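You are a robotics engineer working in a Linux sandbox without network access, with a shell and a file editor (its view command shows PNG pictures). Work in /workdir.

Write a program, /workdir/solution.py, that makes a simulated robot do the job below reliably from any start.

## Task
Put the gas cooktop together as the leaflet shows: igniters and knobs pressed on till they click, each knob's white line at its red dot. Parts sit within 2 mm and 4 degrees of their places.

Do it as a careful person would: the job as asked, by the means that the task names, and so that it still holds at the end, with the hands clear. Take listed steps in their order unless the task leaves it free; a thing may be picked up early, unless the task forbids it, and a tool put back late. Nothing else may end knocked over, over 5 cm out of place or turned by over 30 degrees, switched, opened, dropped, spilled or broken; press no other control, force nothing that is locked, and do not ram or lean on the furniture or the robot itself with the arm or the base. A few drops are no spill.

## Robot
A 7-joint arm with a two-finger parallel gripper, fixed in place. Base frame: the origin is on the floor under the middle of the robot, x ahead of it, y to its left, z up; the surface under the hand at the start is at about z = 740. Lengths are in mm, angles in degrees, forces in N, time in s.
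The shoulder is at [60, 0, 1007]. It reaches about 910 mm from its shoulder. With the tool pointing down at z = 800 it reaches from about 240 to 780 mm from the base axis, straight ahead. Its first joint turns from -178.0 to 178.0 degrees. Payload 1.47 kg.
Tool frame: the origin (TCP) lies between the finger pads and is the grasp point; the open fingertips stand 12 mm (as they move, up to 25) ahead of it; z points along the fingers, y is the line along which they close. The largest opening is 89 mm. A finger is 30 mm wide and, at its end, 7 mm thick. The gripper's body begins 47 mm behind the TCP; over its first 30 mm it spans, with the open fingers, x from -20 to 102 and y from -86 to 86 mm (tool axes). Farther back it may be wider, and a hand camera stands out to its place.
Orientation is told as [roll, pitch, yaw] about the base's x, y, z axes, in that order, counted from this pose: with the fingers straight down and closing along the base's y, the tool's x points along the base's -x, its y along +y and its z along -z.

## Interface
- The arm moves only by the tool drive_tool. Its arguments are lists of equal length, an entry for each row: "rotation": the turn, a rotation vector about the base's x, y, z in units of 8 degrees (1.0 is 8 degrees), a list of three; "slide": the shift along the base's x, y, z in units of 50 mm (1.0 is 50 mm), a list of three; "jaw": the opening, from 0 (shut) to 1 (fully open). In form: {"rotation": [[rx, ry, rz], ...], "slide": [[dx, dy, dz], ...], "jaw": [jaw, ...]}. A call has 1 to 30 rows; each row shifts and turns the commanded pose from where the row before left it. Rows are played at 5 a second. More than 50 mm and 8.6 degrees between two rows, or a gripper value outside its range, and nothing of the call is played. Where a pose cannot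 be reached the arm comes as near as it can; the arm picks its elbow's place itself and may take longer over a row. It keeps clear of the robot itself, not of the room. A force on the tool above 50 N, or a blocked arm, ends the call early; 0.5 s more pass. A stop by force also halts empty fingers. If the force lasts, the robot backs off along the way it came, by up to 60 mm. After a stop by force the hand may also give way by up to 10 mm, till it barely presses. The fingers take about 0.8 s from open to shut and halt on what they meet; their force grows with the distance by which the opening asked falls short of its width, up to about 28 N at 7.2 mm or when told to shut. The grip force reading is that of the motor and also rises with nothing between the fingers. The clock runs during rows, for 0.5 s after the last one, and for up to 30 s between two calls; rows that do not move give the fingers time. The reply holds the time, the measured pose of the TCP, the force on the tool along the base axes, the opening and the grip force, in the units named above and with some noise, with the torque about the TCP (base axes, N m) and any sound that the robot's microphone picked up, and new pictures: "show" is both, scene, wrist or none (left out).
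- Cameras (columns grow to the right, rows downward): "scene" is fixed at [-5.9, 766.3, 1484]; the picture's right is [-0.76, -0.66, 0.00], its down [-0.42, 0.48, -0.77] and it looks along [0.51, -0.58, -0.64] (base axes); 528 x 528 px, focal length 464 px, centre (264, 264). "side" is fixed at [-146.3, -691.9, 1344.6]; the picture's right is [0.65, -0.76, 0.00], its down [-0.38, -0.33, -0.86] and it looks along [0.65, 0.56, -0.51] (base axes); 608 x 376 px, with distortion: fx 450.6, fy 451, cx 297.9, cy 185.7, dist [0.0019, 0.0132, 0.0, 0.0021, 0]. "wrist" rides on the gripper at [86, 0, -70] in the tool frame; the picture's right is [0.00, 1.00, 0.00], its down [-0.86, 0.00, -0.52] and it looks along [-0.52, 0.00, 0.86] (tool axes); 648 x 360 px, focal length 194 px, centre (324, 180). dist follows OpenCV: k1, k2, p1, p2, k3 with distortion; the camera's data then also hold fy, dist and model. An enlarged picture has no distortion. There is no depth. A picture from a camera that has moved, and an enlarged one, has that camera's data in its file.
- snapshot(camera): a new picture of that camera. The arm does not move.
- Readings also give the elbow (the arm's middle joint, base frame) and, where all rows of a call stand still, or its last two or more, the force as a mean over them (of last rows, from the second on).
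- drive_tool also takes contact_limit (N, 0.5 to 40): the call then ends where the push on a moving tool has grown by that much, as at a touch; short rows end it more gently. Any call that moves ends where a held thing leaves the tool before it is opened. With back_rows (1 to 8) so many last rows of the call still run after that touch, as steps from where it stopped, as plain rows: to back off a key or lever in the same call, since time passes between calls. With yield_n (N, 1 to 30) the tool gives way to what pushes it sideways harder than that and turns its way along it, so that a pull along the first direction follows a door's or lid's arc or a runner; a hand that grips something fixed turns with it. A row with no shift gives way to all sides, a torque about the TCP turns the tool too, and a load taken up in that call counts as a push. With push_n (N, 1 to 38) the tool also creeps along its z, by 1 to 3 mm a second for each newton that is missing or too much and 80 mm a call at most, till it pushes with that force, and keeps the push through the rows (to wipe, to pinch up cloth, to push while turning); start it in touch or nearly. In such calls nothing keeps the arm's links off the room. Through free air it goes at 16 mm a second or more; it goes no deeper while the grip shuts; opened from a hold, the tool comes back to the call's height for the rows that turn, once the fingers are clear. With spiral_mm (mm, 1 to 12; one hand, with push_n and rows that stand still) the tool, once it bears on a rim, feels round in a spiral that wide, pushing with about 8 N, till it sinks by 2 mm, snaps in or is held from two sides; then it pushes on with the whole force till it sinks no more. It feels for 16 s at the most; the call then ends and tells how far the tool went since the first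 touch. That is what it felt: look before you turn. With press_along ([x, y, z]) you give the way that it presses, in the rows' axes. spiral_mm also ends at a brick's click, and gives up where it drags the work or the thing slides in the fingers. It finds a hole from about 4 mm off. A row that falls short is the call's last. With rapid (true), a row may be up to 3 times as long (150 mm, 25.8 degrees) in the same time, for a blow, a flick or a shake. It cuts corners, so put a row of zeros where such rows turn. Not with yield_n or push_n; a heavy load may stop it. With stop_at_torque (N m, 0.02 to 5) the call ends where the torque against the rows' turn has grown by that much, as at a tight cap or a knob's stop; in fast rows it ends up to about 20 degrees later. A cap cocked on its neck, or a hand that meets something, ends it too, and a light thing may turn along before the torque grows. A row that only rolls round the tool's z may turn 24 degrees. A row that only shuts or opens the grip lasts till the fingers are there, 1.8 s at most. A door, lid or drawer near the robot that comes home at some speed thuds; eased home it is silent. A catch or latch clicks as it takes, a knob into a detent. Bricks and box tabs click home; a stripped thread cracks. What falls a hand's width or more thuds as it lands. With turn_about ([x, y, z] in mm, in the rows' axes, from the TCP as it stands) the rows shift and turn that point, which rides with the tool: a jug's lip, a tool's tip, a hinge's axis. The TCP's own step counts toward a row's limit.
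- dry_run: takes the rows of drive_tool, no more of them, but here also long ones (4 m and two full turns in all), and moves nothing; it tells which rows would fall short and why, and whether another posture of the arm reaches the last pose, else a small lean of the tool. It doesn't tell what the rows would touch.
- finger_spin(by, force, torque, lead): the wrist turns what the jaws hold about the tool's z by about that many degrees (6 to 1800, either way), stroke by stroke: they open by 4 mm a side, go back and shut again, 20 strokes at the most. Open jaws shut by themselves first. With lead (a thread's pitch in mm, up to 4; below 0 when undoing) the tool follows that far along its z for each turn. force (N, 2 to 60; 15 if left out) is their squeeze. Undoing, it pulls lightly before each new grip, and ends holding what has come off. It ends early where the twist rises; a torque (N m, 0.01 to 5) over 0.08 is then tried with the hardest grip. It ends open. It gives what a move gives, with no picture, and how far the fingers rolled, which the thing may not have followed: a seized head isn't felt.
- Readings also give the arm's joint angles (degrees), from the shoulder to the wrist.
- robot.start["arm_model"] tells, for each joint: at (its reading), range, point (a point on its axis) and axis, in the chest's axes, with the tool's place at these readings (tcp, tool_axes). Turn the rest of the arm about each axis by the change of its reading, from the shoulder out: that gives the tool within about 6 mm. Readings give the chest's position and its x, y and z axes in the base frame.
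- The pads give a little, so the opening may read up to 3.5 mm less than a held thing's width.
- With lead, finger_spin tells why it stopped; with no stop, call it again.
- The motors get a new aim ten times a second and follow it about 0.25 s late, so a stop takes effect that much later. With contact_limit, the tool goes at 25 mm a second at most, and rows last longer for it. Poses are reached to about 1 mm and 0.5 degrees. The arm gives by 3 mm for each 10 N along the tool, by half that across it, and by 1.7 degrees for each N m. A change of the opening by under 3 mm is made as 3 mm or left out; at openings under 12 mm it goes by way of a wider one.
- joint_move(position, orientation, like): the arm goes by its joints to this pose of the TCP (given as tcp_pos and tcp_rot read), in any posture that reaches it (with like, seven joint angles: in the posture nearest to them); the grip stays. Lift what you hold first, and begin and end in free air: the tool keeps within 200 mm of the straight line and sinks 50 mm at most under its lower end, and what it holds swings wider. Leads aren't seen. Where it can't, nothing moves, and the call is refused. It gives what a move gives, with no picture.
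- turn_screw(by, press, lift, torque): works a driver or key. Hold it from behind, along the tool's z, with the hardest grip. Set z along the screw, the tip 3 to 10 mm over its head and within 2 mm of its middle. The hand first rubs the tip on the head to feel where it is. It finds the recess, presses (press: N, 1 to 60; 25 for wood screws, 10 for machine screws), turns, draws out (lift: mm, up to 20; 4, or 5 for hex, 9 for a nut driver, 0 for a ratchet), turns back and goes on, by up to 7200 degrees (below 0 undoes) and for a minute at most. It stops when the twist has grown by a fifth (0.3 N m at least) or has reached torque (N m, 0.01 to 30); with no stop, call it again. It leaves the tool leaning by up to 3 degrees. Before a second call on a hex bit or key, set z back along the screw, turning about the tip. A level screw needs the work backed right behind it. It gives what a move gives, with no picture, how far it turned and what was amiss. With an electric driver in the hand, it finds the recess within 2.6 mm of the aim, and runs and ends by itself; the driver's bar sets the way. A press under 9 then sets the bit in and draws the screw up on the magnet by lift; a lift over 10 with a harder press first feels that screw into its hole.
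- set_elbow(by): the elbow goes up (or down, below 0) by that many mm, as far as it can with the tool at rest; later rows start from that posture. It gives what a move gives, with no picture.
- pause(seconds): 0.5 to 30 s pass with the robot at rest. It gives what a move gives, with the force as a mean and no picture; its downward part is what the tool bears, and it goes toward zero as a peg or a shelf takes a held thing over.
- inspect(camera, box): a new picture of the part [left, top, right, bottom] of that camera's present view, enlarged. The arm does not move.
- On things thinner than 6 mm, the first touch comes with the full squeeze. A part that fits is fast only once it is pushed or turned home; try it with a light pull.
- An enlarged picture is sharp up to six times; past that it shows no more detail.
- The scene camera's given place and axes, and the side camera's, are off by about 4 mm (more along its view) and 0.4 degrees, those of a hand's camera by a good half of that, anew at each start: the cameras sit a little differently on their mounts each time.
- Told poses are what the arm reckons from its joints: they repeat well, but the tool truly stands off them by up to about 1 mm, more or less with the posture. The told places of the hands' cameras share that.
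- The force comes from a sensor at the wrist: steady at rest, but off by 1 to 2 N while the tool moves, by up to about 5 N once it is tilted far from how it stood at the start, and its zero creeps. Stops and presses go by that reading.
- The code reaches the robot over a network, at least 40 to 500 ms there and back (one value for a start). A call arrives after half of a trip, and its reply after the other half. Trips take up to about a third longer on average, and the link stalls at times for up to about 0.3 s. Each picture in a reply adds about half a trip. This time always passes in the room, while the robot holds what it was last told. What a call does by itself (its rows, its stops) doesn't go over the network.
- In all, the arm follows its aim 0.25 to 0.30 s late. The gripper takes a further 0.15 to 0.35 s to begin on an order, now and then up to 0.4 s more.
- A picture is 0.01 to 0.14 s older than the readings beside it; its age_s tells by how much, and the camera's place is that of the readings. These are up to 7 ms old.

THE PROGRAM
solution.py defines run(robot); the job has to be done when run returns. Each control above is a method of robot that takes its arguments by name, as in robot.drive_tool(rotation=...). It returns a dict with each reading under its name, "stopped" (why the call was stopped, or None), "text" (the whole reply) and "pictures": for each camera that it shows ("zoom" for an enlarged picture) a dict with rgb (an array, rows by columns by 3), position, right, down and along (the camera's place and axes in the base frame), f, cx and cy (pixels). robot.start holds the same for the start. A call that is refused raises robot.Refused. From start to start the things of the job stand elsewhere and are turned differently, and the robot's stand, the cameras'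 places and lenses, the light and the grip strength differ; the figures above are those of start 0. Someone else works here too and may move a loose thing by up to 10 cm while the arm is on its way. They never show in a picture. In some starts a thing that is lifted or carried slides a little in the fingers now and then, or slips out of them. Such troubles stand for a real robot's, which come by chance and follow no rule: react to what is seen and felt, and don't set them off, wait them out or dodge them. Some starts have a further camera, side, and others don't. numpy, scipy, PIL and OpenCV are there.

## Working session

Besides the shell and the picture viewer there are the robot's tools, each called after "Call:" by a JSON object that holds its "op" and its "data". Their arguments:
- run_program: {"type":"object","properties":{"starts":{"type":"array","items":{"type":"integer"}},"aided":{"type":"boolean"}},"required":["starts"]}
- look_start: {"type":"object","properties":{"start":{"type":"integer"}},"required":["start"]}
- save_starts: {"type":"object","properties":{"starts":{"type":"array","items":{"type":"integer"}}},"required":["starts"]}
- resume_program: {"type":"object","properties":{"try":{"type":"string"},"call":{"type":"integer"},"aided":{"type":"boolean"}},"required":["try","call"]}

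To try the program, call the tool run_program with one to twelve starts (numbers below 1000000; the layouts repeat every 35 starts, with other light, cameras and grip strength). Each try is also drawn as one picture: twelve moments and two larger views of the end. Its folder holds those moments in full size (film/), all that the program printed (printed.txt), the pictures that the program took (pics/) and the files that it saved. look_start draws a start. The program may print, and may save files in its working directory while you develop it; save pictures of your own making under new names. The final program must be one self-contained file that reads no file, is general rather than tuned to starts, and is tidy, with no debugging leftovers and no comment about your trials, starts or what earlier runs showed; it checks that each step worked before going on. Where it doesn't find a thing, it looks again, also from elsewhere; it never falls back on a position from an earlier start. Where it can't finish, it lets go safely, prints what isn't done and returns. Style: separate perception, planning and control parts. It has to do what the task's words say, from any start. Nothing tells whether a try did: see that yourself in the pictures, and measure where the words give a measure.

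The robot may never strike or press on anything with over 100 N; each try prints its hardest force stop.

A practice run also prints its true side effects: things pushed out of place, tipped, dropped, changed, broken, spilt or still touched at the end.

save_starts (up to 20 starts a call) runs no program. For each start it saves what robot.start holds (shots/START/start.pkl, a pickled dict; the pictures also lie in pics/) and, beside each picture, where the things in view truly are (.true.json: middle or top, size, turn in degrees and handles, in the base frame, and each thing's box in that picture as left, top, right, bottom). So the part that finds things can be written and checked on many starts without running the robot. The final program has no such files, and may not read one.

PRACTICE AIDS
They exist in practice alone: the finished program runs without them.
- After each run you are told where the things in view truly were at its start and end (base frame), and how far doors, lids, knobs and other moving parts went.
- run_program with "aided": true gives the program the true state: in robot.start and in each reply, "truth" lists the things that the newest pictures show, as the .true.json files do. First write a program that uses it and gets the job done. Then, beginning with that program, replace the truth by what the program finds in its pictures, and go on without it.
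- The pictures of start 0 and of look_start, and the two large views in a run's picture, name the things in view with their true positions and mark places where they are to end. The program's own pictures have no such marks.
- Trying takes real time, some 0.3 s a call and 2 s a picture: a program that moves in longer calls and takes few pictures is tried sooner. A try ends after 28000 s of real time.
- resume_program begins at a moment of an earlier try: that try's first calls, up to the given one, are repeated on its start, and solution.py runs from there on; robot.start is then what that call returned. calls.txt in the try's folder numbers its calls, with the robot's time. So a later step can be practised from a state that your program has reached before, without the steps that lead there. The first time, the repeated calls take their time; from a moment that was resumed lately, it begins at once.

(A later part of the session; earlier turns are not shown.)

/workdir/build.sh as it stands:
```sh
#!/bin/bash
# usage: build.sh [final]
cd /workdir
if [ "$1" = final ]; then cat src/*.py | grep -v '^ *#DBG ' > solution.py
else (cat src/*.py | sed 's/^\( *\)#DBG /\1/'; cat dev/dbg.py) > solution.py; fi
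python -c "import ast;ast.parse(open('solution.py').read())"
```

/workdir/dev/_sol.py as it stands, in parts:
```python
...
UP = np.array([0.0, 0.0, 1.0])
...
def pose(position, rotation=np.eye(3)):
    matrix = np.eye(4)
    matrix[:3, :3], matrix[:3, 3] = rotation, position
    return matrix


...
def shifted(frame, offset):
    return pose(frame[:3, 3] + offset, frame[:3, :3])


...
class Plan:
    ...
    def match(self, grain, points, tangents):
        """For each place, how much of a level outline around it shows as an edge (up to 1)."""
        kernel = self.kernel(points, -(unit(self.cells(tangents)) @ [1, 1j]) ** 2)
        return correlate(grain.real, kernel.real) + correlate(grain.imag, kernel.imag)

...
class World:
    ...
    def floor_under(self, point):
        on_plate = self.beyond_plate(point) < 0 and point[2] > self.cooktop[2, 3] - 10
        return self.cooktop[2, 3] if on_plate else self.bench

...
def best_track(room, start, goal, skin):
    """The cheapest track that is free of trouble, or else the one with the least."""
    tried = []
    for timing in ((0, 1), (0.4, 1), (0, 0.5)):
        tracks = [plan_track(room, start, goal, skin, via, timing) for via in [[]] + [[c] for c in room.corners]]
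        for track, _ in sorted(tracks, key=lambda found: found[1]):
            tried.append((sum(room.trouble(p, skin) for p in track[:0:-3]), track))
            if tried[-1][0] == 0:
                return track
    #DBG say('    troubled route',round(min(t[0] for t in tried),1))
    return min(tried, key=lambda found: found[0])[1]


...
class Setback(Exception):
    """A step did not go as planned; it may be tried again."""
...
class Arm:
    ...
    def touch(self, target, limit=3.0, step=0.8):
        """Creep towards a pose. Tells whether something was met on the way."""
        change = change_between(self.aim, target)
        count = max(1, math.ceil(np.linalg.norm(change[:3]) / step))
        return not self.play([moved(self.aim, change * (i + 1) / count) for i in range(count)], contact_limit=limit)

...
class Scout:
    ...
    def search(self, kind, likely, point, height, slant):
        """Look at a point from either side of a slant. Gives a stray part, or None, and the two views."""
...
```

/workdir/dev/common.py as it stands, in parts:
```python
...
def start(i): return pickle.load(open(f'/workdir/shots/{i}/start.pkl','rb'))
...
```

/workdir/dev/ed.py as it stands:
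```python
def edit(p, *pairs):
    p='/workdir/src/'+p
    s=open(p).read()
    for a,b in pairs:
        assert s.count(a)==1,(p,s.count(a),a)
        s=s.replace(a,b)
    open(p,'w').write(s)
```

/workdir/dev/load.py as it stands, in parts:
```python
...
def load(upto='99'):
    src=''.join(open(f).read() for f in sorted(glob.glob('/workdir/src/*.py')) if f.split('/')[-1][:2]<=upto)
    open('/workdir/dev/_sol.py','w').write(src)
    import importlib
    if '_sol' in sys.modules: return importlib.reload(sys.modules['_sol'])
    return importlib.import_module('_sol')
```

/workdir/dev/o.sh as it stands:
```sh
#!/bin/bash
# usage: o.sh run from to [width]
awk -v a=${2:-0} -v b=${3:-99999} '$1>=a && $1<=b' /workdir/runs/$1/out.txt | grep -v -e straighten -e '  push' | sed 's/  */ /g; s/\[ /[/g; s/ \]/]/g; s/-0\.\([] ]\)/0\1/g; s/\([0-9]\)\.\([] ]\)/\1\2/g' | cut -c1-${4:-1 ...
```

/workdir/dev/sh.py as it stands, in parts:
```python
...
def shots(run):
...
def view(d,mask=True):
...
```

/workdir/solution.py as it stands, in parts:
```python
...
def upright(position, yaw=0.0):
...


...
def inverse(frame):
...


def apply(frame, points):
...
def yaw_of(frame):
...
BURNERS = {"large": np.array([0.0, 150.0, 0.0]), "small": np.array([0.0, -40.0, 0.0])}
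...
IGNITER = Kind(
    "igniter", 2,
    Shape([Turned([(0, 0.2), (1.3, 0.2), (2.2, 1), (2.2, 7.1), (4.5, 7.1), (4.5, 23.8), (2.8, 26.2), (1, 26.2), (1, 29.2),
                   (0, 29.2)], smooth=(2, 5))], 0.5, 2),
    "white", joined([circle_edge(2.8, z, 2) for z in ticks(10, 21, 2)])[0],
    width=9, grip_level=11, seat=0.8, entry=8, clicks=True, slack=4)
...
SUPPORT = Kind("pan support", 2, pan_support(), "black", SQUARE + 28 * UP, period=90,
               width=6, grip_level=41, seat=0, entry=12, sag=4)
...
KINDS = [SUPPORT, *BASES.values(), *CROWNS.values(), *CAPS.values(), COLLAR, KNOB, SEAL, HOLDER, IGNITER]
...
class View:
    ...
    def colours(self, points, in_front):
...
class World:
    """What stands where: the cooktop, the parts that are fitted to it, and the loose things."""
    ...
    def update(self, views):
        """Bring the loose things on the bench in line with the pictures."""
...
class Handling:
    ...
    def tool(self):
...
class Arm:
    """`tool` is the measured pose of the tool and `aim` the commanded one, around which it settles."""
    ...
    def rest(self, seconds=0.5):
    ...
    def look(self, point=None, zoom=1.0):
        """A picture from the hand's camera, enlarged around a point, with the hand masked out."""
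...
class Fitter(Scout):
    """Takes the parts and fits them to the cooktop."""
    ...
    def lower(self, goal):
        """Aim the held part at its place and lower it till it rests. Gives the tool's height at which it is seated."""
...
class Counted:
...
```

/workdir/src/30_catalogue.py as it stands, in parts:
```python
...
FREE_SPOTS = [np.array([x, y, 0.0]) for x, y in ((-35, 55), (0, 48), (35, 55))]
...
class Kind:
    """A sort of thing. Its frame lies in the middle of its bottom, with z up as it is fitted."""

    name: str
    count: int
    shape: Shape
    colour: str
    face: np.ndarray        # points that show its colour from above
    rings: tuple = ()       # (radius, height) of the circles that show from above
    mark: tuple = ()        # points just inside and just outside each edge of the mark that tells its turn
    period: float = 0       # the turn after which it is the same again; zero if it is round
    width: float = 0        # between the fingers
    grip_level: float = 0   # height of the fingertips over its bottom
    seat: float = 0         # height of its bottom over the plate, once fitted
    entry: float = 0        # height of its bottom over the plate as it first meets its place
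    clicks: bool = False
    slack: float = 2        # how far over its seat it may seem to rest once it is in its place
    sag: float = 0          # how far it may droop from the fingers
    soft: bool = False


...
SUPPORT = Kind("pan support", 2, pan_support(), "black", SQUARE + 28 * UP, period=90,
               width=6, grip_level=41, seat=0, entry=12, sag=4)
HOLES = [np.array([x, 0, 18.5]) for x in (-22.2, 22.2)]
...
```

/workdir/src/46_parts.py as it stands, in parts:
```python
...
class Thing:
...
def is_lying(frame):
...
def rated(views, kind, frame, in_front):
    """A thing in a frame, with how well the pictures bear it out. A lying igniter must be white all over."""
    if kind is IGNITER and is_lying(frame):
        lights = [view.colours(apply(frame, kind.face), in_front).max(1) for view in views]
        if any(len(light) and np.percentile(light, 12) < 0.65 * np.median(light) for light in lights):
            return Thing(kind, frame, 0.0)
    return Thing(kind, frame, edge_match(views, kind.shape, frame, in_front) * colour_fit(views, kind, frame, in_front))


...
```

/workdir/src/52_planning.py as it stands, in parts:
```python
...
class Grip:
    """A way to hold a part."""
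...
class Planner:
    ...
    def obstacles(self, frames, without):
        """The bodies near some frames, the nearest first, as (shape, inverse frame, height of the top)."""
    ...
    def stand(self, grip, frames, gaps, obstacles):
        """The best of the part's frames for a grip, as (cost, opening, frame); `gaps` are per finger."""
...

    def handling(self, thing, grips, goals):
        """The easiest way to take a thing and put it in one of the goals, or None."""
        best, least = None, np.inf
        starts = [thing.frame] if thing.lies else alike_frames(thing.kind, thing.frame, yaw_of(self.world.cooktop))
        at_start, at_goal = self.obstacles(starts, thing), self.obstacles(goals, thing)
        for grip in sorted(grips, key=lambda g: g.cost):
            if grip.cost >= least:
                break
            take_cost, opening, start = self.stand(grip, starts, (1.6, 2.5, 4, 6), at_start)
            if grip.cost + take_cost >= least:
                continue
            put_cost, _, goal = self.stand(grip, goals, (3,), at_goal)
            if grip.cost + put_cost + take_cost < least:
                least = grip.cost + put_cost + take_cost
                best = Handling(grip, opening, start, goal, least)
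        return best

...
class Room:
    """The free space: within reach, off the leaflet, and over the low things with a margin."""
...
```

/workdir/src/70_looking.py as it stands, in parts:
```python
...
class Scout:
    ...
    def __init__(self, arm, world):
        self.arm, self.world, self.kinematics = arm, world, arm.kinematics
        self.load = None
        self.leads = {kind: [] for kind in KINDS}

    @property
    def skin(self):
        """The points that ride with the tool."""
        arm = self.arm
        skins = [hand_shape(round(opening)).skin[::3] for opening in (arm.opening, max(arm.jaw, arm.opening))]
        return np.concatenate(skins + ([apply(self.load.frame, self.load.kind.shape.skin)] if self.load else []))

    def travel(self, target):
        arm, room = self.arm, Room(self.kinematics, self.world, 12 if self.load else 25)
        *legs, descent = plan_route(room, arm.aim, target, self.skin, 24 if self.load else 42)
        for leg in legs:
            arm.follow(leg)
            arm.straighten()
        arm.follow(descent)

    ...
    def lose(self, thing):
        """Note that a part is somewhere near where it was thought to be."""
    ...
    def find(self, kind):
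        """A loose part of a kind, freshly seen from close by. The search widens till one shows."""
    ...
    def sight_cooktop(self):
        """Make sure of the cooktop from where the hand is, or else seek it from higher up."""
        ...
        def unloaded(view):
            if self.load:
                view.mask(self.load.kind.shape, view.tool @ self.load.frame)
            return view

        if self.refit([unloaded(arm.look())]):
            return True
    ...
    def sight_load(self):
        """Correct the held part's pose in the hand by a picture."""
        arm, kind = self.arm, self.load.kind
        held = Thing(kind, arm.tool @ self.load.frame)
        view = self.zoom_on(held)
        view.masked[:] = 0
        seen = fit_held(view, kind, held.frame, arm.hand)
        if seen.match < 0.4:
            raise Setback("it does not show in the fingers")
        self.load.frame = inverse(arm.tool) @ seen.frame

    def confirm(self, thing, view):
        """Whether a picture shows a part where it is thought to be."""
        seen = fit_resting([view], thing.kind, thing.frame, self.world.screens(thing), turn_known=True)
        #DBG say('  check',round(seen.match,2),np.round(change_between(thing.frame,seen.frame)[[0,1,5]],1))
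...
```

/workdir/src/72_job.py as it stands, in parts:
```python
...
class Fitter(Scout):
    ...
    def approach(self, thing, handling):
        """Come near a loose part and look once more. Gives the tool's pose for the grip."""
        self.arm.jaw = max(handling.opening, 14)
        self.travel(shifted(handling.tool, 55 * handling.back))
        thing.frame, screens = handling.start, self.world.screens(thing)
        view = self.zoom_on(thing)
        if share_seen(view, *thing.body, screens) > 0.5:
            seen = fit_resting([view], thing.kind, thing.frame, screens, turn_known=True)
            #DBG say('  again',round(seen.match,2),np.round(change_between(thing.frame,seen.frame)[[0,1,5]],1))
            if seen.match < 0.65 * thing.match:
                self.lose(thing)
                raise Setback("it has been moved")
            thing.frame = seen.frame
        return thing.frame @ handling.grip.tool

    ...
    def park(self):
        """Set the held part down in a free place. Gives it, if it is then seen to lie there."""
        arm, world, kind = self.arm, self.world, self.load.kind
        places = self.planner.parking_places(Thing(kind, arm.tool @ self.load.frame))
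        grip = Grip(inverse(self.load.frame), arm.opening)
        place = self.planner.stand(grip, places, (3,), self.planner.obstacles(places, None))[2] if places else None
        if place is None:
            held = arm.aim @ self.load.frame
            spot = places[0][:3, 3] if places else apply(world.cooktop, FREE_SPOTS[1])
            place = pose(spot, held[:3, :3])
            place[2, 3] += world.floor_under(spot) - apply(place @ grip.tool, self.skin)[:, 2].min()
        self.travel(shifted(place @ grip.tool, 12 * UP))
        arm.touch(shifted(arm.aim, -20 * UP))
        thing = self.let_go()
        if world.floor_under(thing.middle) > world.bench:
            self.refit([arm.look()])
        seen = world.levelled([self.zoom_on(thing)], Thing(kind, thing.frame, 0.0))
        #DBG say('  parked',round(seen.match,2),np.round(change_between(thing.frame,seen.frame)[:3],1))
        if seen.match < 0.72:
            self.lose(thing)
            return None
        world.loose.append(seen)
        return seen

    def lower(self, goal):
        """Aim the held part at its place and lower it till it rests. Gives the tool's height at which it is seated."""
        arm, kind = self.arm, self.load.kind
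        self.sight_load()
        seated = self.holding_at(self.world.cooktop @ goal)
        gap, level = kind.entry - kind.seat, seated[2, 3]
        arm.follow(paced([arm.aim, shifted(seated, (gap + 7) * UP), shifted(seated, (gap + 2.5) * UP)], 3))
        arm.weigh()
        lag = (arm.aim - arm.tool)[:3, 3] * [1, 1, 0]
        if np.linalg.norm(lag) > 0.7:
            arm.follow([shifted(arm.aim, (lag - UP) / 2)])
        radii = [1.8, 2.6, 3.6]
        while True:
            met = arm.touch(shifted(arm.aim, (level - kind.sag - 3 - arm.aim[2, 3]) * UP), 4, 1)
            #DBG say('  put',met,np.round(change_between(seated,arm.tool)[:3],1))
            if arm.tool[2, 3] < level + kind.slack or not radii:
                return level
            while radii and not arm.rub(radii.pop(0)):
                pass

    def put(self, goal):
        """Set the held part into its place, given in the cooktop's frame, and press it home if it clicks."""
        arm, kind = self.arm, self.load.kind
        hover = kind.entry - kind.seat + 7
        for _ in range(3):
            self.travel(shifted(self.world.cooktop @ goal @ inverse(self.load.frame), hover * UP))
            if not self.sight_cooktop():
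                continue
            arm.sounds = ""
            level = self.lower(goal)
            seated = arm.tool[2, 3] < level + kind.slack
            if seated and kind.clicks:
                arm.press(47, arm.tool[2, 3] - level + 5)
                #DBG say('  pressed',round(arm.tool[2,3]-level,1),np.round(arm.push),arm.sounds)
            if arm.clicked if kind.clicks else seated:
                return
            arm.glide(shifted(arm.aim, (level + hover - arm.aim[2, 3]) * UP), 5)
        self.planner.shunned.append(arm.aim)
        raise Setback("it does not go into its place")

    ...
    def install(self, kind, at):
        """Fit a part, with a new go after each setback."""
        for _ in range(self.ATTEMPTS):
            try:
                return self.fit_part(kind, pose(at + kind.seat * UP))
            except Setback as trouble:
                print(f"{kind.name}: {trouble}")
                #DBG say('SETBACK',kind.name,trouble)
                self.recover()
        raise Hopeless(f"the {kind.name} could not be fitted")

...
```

View /tmp/a.png

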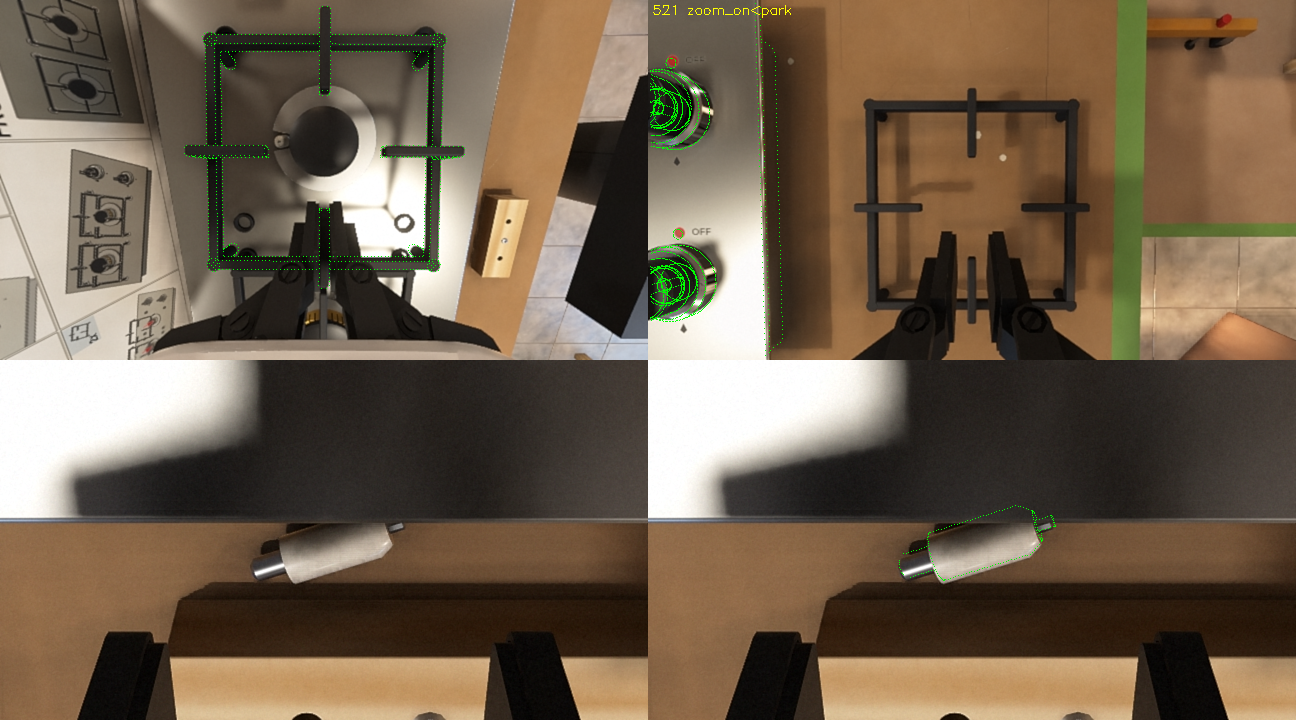

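```bash
cd /workdir/dev; python - <<'E'
from ed import edit
edit('46_parts.py',
('''    """A thing in a frame, with how well the pictures bear it out. A lying igniter must be white all over."""
    if kind is IGNITER and is_lying(frame):
        lights = [view.colours(apply(frame, kind.face), in_front).max(1) for view in views]
        if any(len(light) and np.percentile(light, 12) < 0.65 * np.median(light) for light in lights):
            return Thing(kind, frame, 0.0)
''','''    """A thing in a frame, with how well the pictures bear it out."""
'''))
E
cat > x4.py <<'E'


def run(robot):
    S = pickle.load(open('/workdir/runs/020_start9/shots.pkl', 'rb')); d = [s for s in S if s['call'] == 508][0]
    print(sorted(robot.start))
    st = dict(pickle.load(open('/workdir/shots/9/start.pkl', 'rb'))); st.update(robot.start)
    c = Counted(robot); c.start = st
    arm = Arm(c); arm.mount = d['mount']; arm.jaw = 0
    KN = {k.name: k for k in KINDS}
    W = World(d['cooktop']); W.fitted = [Thing(KN[n], f) for n, f in d['fitted']]; W.loose = [Thing(KN[n], f, m) for n, f, m in d['loose']]
    w = Fitter(arm, W); w.load = Thing(SUPPORT, d['load'][1])
    note = arm.note
    def noted(r):
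        note(r); print('tool', np.round(arm.tool[:3, 3], 1), 'aim', np.round(arm.aim[:3, 3], 1), arm.force, arm.joints, r['stopped'])
    arm.note = noted
    goal = inverse(W.cooktop) @ arm.tool @ w.load.frame; goal = upright(BURNERS['large'], round(yaw_of(goal) / 90) * 90)
    try: w.lower(goal)
    except Setback as e: print(e)
    print('aim', arm.aim[:3, 3]); arm.rest(1.5); arm.look()
E
cd ..; ./build.sh; cat dev/x4.py >> solution.py
```

```text
(no output)
```

Call:
{"op": "resume_program", "data": {"try": "020_start9", "call": 507}}

```text
start 9: the program ran to its end; ended at 999 s after 5 calls; force stops 0; side effects: ck grate0 is still touched; picture: runs/021_start9/film.png
truly, at the start (base frame, mm): large burner base middle [462.0, 343.0, 749.0], turned 68.0 degrees; large burner crown middle [471.0, 481.0, 749.0], turned 86.0 degrees; large burner cap middle [374.0, 465.0, 747.0], turned 170.0 degrees; pan support middle [752.0, 377.0, 766.0], turned 178.0 degrees; knob seal middle [386.0, -2.0, 744.0], turned 95.0 degrees; knob collar middle [344.0, -131.0, 745.0], turned 9.0 degrees; small burner base middle [488.0, -341.0, 749.0], turned -98.0 degrees; small burner crown middle [512.0, -471.0, 749.0], turned -1.0 degrees; small burner cap middle [366.0, -356.0, 747.0], turned 179.0 degrees; pan support middle [693.0, -392.0, 766.0], turned -37.0 degrees; knob seal middle [344.0, -51.0, 744.0], turned 74.0 degrees; knob collar middle [409.0, -440.0, 745.0], turned 8.0 degrees; igniter middle [338.0, 83.0, 744.0], turned 0.0 degrees; burner knob middle [371.0, 204.0, 753.0], turned 45.0 degrees; igniter middle [337.0, 2.0, 744.0], turned 170.0 degrees; burner knob middle [346.0, 132.0, 753.0], turned -94.0 degrees
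truly, at the end (base frame, mm): large burner base middle [571.0, 178.0, 788.0], turned -90.0 degrees; large burner crown middle [571.0, 178.0, 799.0], turned 56.0 degrees; large burner cap middle [570.0, 178.0, 809.0], turned 130.0 degrees; pan support middle [571.0, 21.0, 823.0], turned 89.0 degrees; knob seal middle [510.0, -167.0, 783.0], turned 119.0 degrees; knob collar middle [631.0, -167.0, 784.0], turned 9.0 degrees; small burner base middle [571.0, -12.0, 788.0], turned -90.0 degrees; small burner crown middle [571.0, -11.0, 799.0], turned 39.0 degrees; small burner cap middle [571.0, -11.0, 809.0], turned -141.0 degrees; pan support middle [571.0, 180.0, 805.0], turned 0.0 degrees; knob seal middle [631.0, -167.0, 783.0], turned 70.0 degrees; knob collar middle [510.0, -166.0, 784.0], turned 39.0 degrees; igniter middle [605.0, -11.0, 795.0], turned -93.0 degrees; burner knob middle [630.0, -166.0, 802.0], turned -90.0 degrees; igniter middle [611.0, 179.0, 795.0], turned 94.0 degrees; burner knob middle [510.0, -166.0, 802.0], turned -90.0 degrees
['arm_model', 'chest axes', 'chest position', 'clock', 'contact_force', 'elbow', 'gripper_force', 'gripper_width', 'joint angles', 'pictures', 'stopped', 'taken', 'tcp_pos', 'tcp_rot', 'text', 'wrist_torque']
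tool [571.1   7.2 863.9] aim [571.1   7.3 863.9] [0.5 6.4 1.5] [  8.   16.6  -0.6 114.3 -22.4  53.6 111.3] None
tool [571.8  72.7 863.8] aim [571.1   7.3 863.9] [  0.6 -19.5   2.7] [ 16.6  21.2   0.6 107.8 -26.9  61.8 123.2] None
the arm did not get where it was sent
aim [571.8  72.7 863.8]
tool [571.8  72.7 863.8] aim [571.8  72.7 863.8] [  0.1 -19.7   3.9] [ 16.6  21.2   0.6 107.8 -26.9  61.8 123.2] None
```

```bash
cd /workdir; sed -i "s/upright(BURNERS\['large'\]/upright(BURNERS['small']/" dev/x4.py; ./build.sh; cat dev/x4.py >> solution.py
```

```text
(no output)
```

Call:
{"op": "resume_program", "data": {"try": "020_start9", "call": 507}}

```text
start 9: the program ran to its end; ended at 1000 s after 8 calls; force stops 0; side effects: ck grate0 is still touched; picture: runs/022_start9/film.png
truly, at the start (base frame, mm): large burner base middle [462.0, 343.0, 749.0], turned 68.0 degrees; large burner crown middle [471.0, 481.0, 749.0], turned 86.0 degrees; large burner cap middle [374.0, 465.0, 747.0], turned 170.0 degrees; pan support middle [752.0, 377.0, 766.0], turned 178.0 degrees; knob seal middle [386.0, -2.0, 744.0], turned 95.0 degrees; knob collar middle [344.0, -131.0, 745.0], turned 9.0 degrees; small burner base middle [488.0, -341.0, 749.0], turned -98.0 degrees; small burner crown middle [512.0, -471.0, 749.0], turned -1.0 degrees; small burner cap middle [366.0, -356.0, 747.0], turned 179.0 degrees; pan support middle [693.0, -392.0, 766.0], turned -37.0 degrees; knob seal middle [344.0, -51.0, 744.0], turned 74.0 degrees; knob collar middle [409.0, -440.0, 745.0], turned 8.0 degrees; igniter middle [338.0, 83.0, 744.0], turned 0.0 degrees; burner knob middle [371.0, 204.0, 753.0], turned 45.0 degrees; igniter middle [337.0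, 2.0, 744.0], turned 170.0 degrees; burner knob middle [346.0, 132.0, 753.0], turned -94.0 degrees
truly, at the end (base frame, mm): large burner base middle [570.0, 141.0, 788.0], turned -90.0 degrees; large burner crown middle [570.0, 142.0, 799.0], turned 56.0 degrees; large burner cap middle [570.0, 142.0, 809.0], turned 130.0 degrees; pan support middle [570.0, -37.0, 814.0], turned 90.0 degrees; knob collar middle [630.0, -204.0, 784.0], turned 9.0 degrees; small burner base middle [570.0, -48.0, 788.0], turned -90.0 degrees; small burner crown middle [571.0, -48.0, 799.0], turned 39.0 degrees; small burner cap middle [571.0, -48.0, 809.0], turned -141.0 degrees; pan support middle [571.0, 142.0, 805.0], turned 0.0 degrees; knob collar middle [510.0, -203.0, 784.0], turned 39.0 degrees; igniter middle [604.0, -48.0, 795.0], turned -93.0 degrees; burner knob middle [630.0, -203.0, 802.0], turned -90.0 degrees; igniter middle [610.0, 142.0, 795.0], turned 94.0 degrees; burner knob middle [510.0, -203.0, 802.0], turned -90.0 degrees; gas cooktop middle [570.0, -8.0, 770.0], turned -90.0 degrees; cooktop leaflet middle [837.0, 3.0, 873.0], turned -89.0 degrees
['arm_model', 'chest axes', 'chest position', 'clock', 'contact_force', 'elbow', 'gripper_force', 'gripper_width', 'joint angles', 'pictures', 'stopped', 'taken', 'tcp_pos', 'tcp_rot', 'text', 'wrist_torque']
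tool [571.    7.  863.9] aim [571.    7.1 863.9] [0.6 6.5 1.4] [  8.   16.6  -0.6 114.3 -22.4  53.6 111.3] None
tool [571.   11.5 858.9] aim [571.    7.1 863.9] [-1.1 11.6  4.2] [ 13.7  19.7  -1.9 112.3 -32.7  58.6 121.6] None
tool [571.   11.3 859.1] aim [570.2   6.4 856.8] [-0.4 14.2  5.3] [ 13.6  19.6  -1.9 112.3 -32.6  58.5 121.5] None
tool [570.6  13.  854.9] aim [569.8   3.9 856.3] [ 0.5  1.4 -3. ] [ 13.9  20.   -2.  112.4 -32.5  58.2 121.9] stopped in row 7: the force on the tool changed by as much as was asked; the commanded pose now lies on the row's line, as far along as the tool got
tool [569.9  14.4 853.4] aim [569.8   3.9 854.9] [ 1.6  1.5 -1.3] [ 14.   20.   -2.  112.7 -32.8  57.9 122.2] None
the arm did not get where it was sent
aim [569.9  14.4 853.4]
tool [569.7  14.4 853.3] aim [569.9  14.4 853.4] [ 2.1  2.2 -1.4] [ 14.   20.   -2.  112.8 -32.8  57.8 122.2] None
```

```bash
cd /workdir; for r in runs/018_start7 runs/018_start13 runs/019* runs/020*; do dev/o.sh $(basename $r) 0 9999 130 | awk -v r=$(basename $r) '/take/{k=$3" "$4" "$5} /held/ {l=$0; gsub(/[][]/,""); if (NF>10 && $10>$3+0.05 && k !~ /support/ || NF<11 && ($4^2+$5^2+$6^2>2 || $9^2>9)) print r,k,l}'; done | cut -c1-150; dev/o.sh 020_start9 0 999 | grep -B6 -A4 'seal it slipped' | grep -v 'stops so'; for r in 020_start1 020_start2; do dev/o.sh $r 50 330 130 | grep -e again -e take -e parked -e lead | head -24 | tr '\n' '|' | cut -c1-900; echo; done
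```

```text
018_start13 small burner cap 381 held 0.45 [0.1 -0.3 0.1 0 0 0] 0.85 [-1.8 -0.2 0.5 0 11.2 -0.1]
019_start19 small burner base 166 STOP stopped in row 7: the held thing left the tool; the commanded pose is now the measured one
019_start22 burner knob [-204 420 held 0.57 [1.4 0 1.5 0 0 0] 0.76 [-0.4 0 4.8 0 0.3 0]
020_start6 large burner cap 257 STOP stopped in row 12: the held thing left the tool; the commanded pose is now the measured one
020_start9 knob seal [-185 346 STOP stopped in row 1: the held thing left the tool; the commanded pose is now the measured one
339 held 0.89 [0.2 0 0.2 0 0 0] 0.89 [1.2 0 -0.8 0 -0.9 0]
341 put True [0.2 -0.4 14.3]
342 rub 1.8 [0.4 -0.7] -0.6 [1.1 -3 2.1]
343 rub 1.8 [0.5 -0.8] -1.0 [-2.8 0.7 3.8]
345 rub 2.6 [-1.9 1.1] -2.4 [-0.4 -0.4 -0.2]
346 STOP stopped in row 1: the held thing left the tool; the commanded pose is now the measured one
346 SETBACK knob seal it slipped out of the fingers
347 fell at [-62 -194 11] 
353 cooktop 0.92 1949 [-0.4 -0.4 0.2 0]
353 stray [([-60.0, -195.0, 4.0], 0, 0.95, True), ([-60.0, -195.0, 4.0], 0, 0.95, True), ([-60.0, -195.0, 5.0], 1, 0.95, True)]
353 lead knob seal [-61 -194 0] 250 (array([-60.2, -195.3, 4.5]), 0, 0.95)
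 60 take igniter [-173 70 -35] m 0.82 cost 9.6 open 37 w 29 at [21 7 16] lean 0 roll -10 2| 67 again 0.0 [-0.2 0.6 -2.8]| 75 lead igniter [-173 69 -40] 250 (array([-172.8, 69 , -35.3]), 90, 0.78)| 75 take igniter [-173 69 -35] m 0.78 cost 9.4 open 37 w 29 at [21 7 16] lean 0 roll -10 4| 78 again 0.0 [-0.1 -0.1 -1.1]| 86 lead igniter [-173 69 -40] 250 (array([-173.1, 68.8, -36]), 90, 0.78)| 86 take igniter [-173 69 -36] m 0.78 cost 10.3 open 37 w 29 at [21 7 16] lean 0 roll -10 9| 89 again 0.0 [0.6 -1.1 3.8]| 97 lead igniter [-173 69 -40] 250 (array([-173 , 68.7, -35.5]), 90, 0.79)| 97 take igniter [-173 69 -35] m 0.79 cost 9.5 open 37 w 29 at [21 7 16] lean 0 roll -10 3|100 again 0.0 [0 0.5 -2.1]|108 lead igniter [-173 69 -40] 250 (array([-172.6, 68.8, -35.6]), 90, 0.78)|108 take igniter [-173 69 -36] m 0.78 cost 9.5 open 37 w 29 at [21 7 16] lean 0 roll -10 4|111 again 0.0 [-0.1 0.2 -0.

 57 take igniter [-167 9 -35] m 0.80 cost 5.0 open 41 w 29 at [21 -2 15] lean 0 roll -7 -10| 60 again 0.0 [-0.1 -0.4 0.1]| 67 lead igniter [-167 9 -40] 250 (array([-166.9, 9.2, -35.2]), 90, 0.84)| 67 take igniter [-167 9 -35] m 0.84 cost 5.0 open 41 w 29 at [21 -2 15] lean 0 roll -7 -9| 70 again 0.0 [0.1 0.1 -0.6]| 77 lead igniter [-167 9 -39] 250 (array([-167 , 9.1, -34.9]), 90, 0.85)| 77 take igniter [-167 9 -35] m 0.85 cost 5.1 open 41 w 29 at [21 -2 15] lean 0 roll -7 -9| 80 again 0.0 [-0.3 -0.3 1.3]| 87 lead igniter [-167 9 -40] 250 (array([-167 , 9.2, -35]), 90, 0.86)| 87 take igniter [-167 9 -35] m 0.86 cost 5.0 open 41 w 29 at [21 -2 15] lean 0 roll -7 -10| 90 again 0.0 [-0.5 -0.2 0.7]| 97 lead igniter [-167 9 -40] 250 (array([-166.9, 9.2, -35.2]), 90, 0.85)| 97 take igniter [-167 9 -35] m 0.85 cost 5.2 open 41 w 29 at [21 -2 15] lean 0 roll -7 -8|100 again 0.0 [-0.3 0 1]|107 lea
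```

```bash
cd /workdir/dev; python - <<'E'
from ed import edit
edit('30_catalogue.py',
('''    soft: bool = False
''','''    swing: float = 0        # how far it may hang down once it has slid in the fingers
    soft: bool = False
'''),
("entry=12, sag=4)","entry=12, sag=4, swing=45)"))
edit('70_looking.py',
('''        self.leads = {kind: [] for kind in KINDS}
''','''        self.leads = {kind: [] for kind in KINDS}
        self.doubts = set()

    def first_doubt(self, topic):
        """A poor picture sets the work on a part back once; after that, touch has to tell."""
        first = topic not in self.doubts
        self.doubts.add(topic)
        return first
'''),
('''        arm, room = self.arm, Room(self.kinematics, self.world, 12 if self.load else 25)
''','''        arm, room = self.arm, Room(self.kinematics, self.world, 14 + self.load.kind.swing if self.load else 25)
'''),
('''        """Correct the held part's pose in the hand by a picture."""
''','''        """Correct the held part's pose in the hand by a picture. Tells whether it was about as thought."""
'''),
('''        if seen.match < 0.4:
            raise Setback("it does not show in the fingers")
        self.load.frame = inverse(arm.tool) @ seen.frame
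''','''        if seen.match < 0.4:
            if self.first_doubt("held"):
                raise Setback("it does not show in the fingers")
            return True
        self.load.frame = inverse(arm.tool) @ seen.frame
        return np.linalg.norm(apply(seen.frame, kind.shape.skin) - apply(held.frame, kind.shape.skin), axis=1).max() < 4.5
'''))
edit('52_planning.py',
('''    def handling(self, thing, grips, goals):''','''    def setting(self, load, opening, frames):
        """The best of some frames in which to set down a part that is already held; or None."""
        return self.stand(Grip(inverse(load.frame), opening), frames, (3,), self.obstacles(frames, None))[2]

    def handling(self, thing, grips, goals):'''))
edit('72_job.py',
('''            if seen.match < 0.65 * thing.match:
                self.lose(thing)
                raise Setback("it has been moved")
            thing.frame = seen.frame
''','''            if seen.match > 0.65 * thing.match:
                thing.frame = seen.frame
            elif self.first_doubt("loose"):
                self.lose(thing)
                raise Setback("it no longer shows where it lay")
'''),
('''        grip = Grip(inverse(self.load.frame), arm.opening)
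        place = self.planner.stand(grip, places, (3,), self.planner.obstacles(places, None))[2] if places else None
        if place is None:
            held = arm.aim @ self.load.frame
            spot = places[0][:3, 3] if places else apply(world.cooktop, FREE_SPOTS[1])
            place = pose(spot, held[:3, :3])
            place[2, 3] += world.floor_under(spot) - apply(place @ grip.tool, self.skin)[:, 2].min()
        self.travel(shifted(place @ grip.tool, 12 * UP))
        arm.touch(shifted(arm.aim, -20 * UP))
''','''        place, grip = self.planner.setting(self.load, arm.opening, places) if places else None, inverse(self.load.frame)
        if place is None:
            spot = places[0][:3, 3] if places else apply(world.cooktop, FREE_SPOTS[1])
            place = pose(spot, (arm.aim @ self.load.frame)[:3, :3])
            place[2, 3] += world.floor_under(spot) - apply(place @ grip, self.skin)[:, 2].min()
        self.travel(shifted(place @ grip, (12 + kind.swing) * UP))
        arm.touch(shifted(arm.aim, -(20 + kind.swing) * UP))
'''),
('''        self.sight_load()
        seated = self.holding_at''','''        seated = self.holding_at'''),
('''        hover = kind.entry - kind.seat + 7
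        for _ in range(3):
            self.travel(shifted(self.world.cooktop @ goal @ inverse(self.load.frame), hover * UP))
            if not self.sight_cooktop():
                continue
            arm.sounds = ""
''','''        hover = kind.entry - kind.seat + 7
        for _ in range(3):
            self.poise(goal, hover)
            arm.sounds = ""
'''),
('''    def put(self, goal):''','''    def poise(self, goal, hover):
        """Hold the part level a little over its place, with both freshly seen."""
        arm, world, load = self.arm, self.world, self.load
        if load.kind.swing:
            self.travel(shifted(world.cooktop @ goal @ inverse(load.frame), (hover + load.kind.swing) * UP))
            self.sight_load()
        for _ in range(4):
            if self.planner.setting(load, arm.opening, [world.cooktop @ goal]) is None and self.first_doubt("grip"):
                raise Setback("it cannot be fitted as it lies in the fingers")
            self.travel(shifted(world.cooktop @ goal @ inverse(load.frame), hover * UP))
            if self.sight_load() and self.sight_cooktop():
                return
        raise Setback("it cannot be lined up with its place")

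    def put(self, goal):'''),
('''        if self.load:
            self.park()
        thing = self.find(kind)
''','''        if self.load:
            self.sight_load()
            self.park()
        thing = self.find(kind)
'''),
('''        for _ in range(self.ATTEMPTS):
            try:
                return''','''        self.doubts.clear()
        for _ in range(self.ATTEMPTS):
            try:
                return'''))
E
sed -n '/def park/,/return seen/p' ../src/72_job.py
```

```text
    def park(self):
        """Set the held part down in a free place. Gives it, if it is then seen to lie there."""
        arm, world, kind = self.arm, self.world, self.load.kind
        places = self.planner.parking_places(Thing(kind, arm.tool @ self.load.frame))
        place, grip = self.planner.setting(self.load, arm.opening, places) if places else None, inverse(self.load.frame)
        if place is None:
            spot = places[0][:3, 3] if places else apply(world.cooktop, FREE_SPOTS[1])
            place = pose(spot, (arm.aim @ self.load.frame)[:3, :3])
            place[2, 3] += world.floor_under(spot) - apply(place @ grip, self.skin)[:, 2].min()
        self.travel(shifted(place @ grip, (12 + kind.swing) * UP))
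        arm.touch(shifted(arm.aim, -(20 + kind.swing) * UP))
        thing = self.let_go()
        if world.floor_under(thing.middle) > world.bench:
            self.refit([arm.look()])
        seen = world.levelled([self.zoom_on(thing)], Thing(kind, thing.frame, 0.0))
        #DBG say('  parked',round(seen.match,2),np.round(change_between(thing.frame,seen.frame)[:3],1))
        if seen.match < 0.72:
            self.lose(thing)
            return None
        world.loose.append(seen)
        return seen
```

```bash
cd /workdir/dev; python - <<'E'
from ed import edit
edit('72_job.py',
('''        if load.kind.swing:
            self.travel(shifted(world.cooktop @ goal @ inverse(load.frame), (hover + load.kind.swing) * UP))
            self.sight_load()
        for _ in range(4):
            if self.planner.setting(load, arm.opening, [world.cooktop @ goal]) is None and self.first_doubt("grip"):
                raise Setback("it cannot be fitted as it lies in the fingers")
            self.travel(shifted(world.cooktop @ goal @ inverse(load.frame), hover * UP))
            if self.sight_load() and self.sight_cooktop():
                return
''','''        for height in (hover + load.kind.swing, *[hover] * 4):
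            self.travel(shifted(world.cooktop @ goal @ inverse(load.frame), height * UP))
            steady = self.sight_load()
            if not steady and self.planner.setting(load, arm.opening, [world.cooktop @ goal]) is None:
                raise Setback("it has slid too far in the fingers")
            if steady and height == hover and self.sight_cooktop():
                return
'''),
('''        place, grip = self.planner.setting(self.load, arm.opening, places) if places else None, inverse(self.load.frame)
''','''        place = self.planner.setting(self.load, arm.opening, places) if places else None
        grip = inverse(self.load.frame)
'''))
E
cd ..; ./build.sh; cat > dev/ev.py <<'E'
"""usage: ev.py RUNPREFIX : short digest of the notable events of each try"""
import glob,sys,re
for p in sorted(glob.glob(f'/workdir/runs/{sys.argv[1]}*')):
    L=open(p+'/out.txt').read().splitlines(); ev=[]; k=''
    for l in L:
        t=re.sub(r'\s+',' ',l).strip(); n,_,b=t.partition(' ')
        if b.startswith('take'):
            k=b.split('[')[0][5:].strip(); c=float(re.search(r'cost ([\d.]+)',b)[1])
            if c>9: ev.append(f'{n} cost {c} {k}')
        if b.startswith(('SETBACK','SHORT','REFUSED','refind','troubled','END')) or (b.startswith('SURVEY') and int(n)>60) or (b.startswith('STOP') and 'left the tool' not in b): ev.append(t[:70])
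        if b.startswith('lead') and b.endswith('None'): ev.append(f'{n} lead-none')
        if b.startswith('rub 3.6'): ev.append(f'{n} rub3.6 {k}')
        if b.startswith('pressed'):
            f=float(re.findall(r'-?[\d.]+',b)[3])
            if f>36 or 'snap' not in b: ev.append(t)
        m=re.match(r'(again|check|parked) ([\d.]+)',b)
        if m and float(m[2])<0.66: ev.append(f'{t} {k}')
        if b.startswith('check'):
            v=[float(x) for x in re.findall(r'-?[\d.]+',b)[1:]]
            if max(map(abs,v[:2]))>1.9 or abs(v[2])>1.4: ev.append(f'{t} {k}')
        if b.startswith('held'):
            v=[float(x) for x in re.findall(r'-?[\d.]+',b)]
            best=max(v[0],v[7]) if len(v)>7 else v[0]
            if best<0.68 or (len(v)>7 and v[7]>v[0]+.05 and max(map(abs,v[8:]))>3.5): ev.append(f'{n} held {v[0]} {v[7:]} {k}')
    print(p.split('/')[-1],'|'.join(ev))
E
python dev/ev.py 019
```

```text
019_start10 94 held 0.6 [] igniter|186 SETBACK small burner crown the fingers did not get hold of it|441 held 0.34 [0.58, -8.0, 0.1, -7.7, -0.0, -0.7, -0.0] pan support|452 rub3.6 pan support|453 rub3.6 pan support|492 END cpu 66
019_start19 115 held 0.66 [] igniter|166 SETBACK small burner base it slipped out of the fingers|431 SURVEY 4 []|471 check 0.89 [-0.5 -0.5 -3.2] burner knob|505 SETBACK pan support it slipped out of the fingers|539 END cpu 74
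019_start22 141 SETBACK large burner base the fingers did not get hold of it|420 held 0.57 [0.76, -0.4, 0.0, 4.8, 0.0, 0.3, 0.0] burner knob|521 END cpu 68
019_start26 114 held 0.62 [] igniter|288 SETBACK knob seal the fingers did not get hold of it|505 END cpu 66
019_start5 70 SETBACK igniter the fingers did not get hold of it|308 SETBACK knob seal the fingers did not get hold of it|351 SETBACK knob seal the fingers did not get hold of it|544 END cpu 74
019_start8 115 held 0.6 [] igniter|286 SETBACK knob seal the fingers did not get hold of it|400 SETBACK burner knob the fingers did not get hold of it|525 END cpu 70
```

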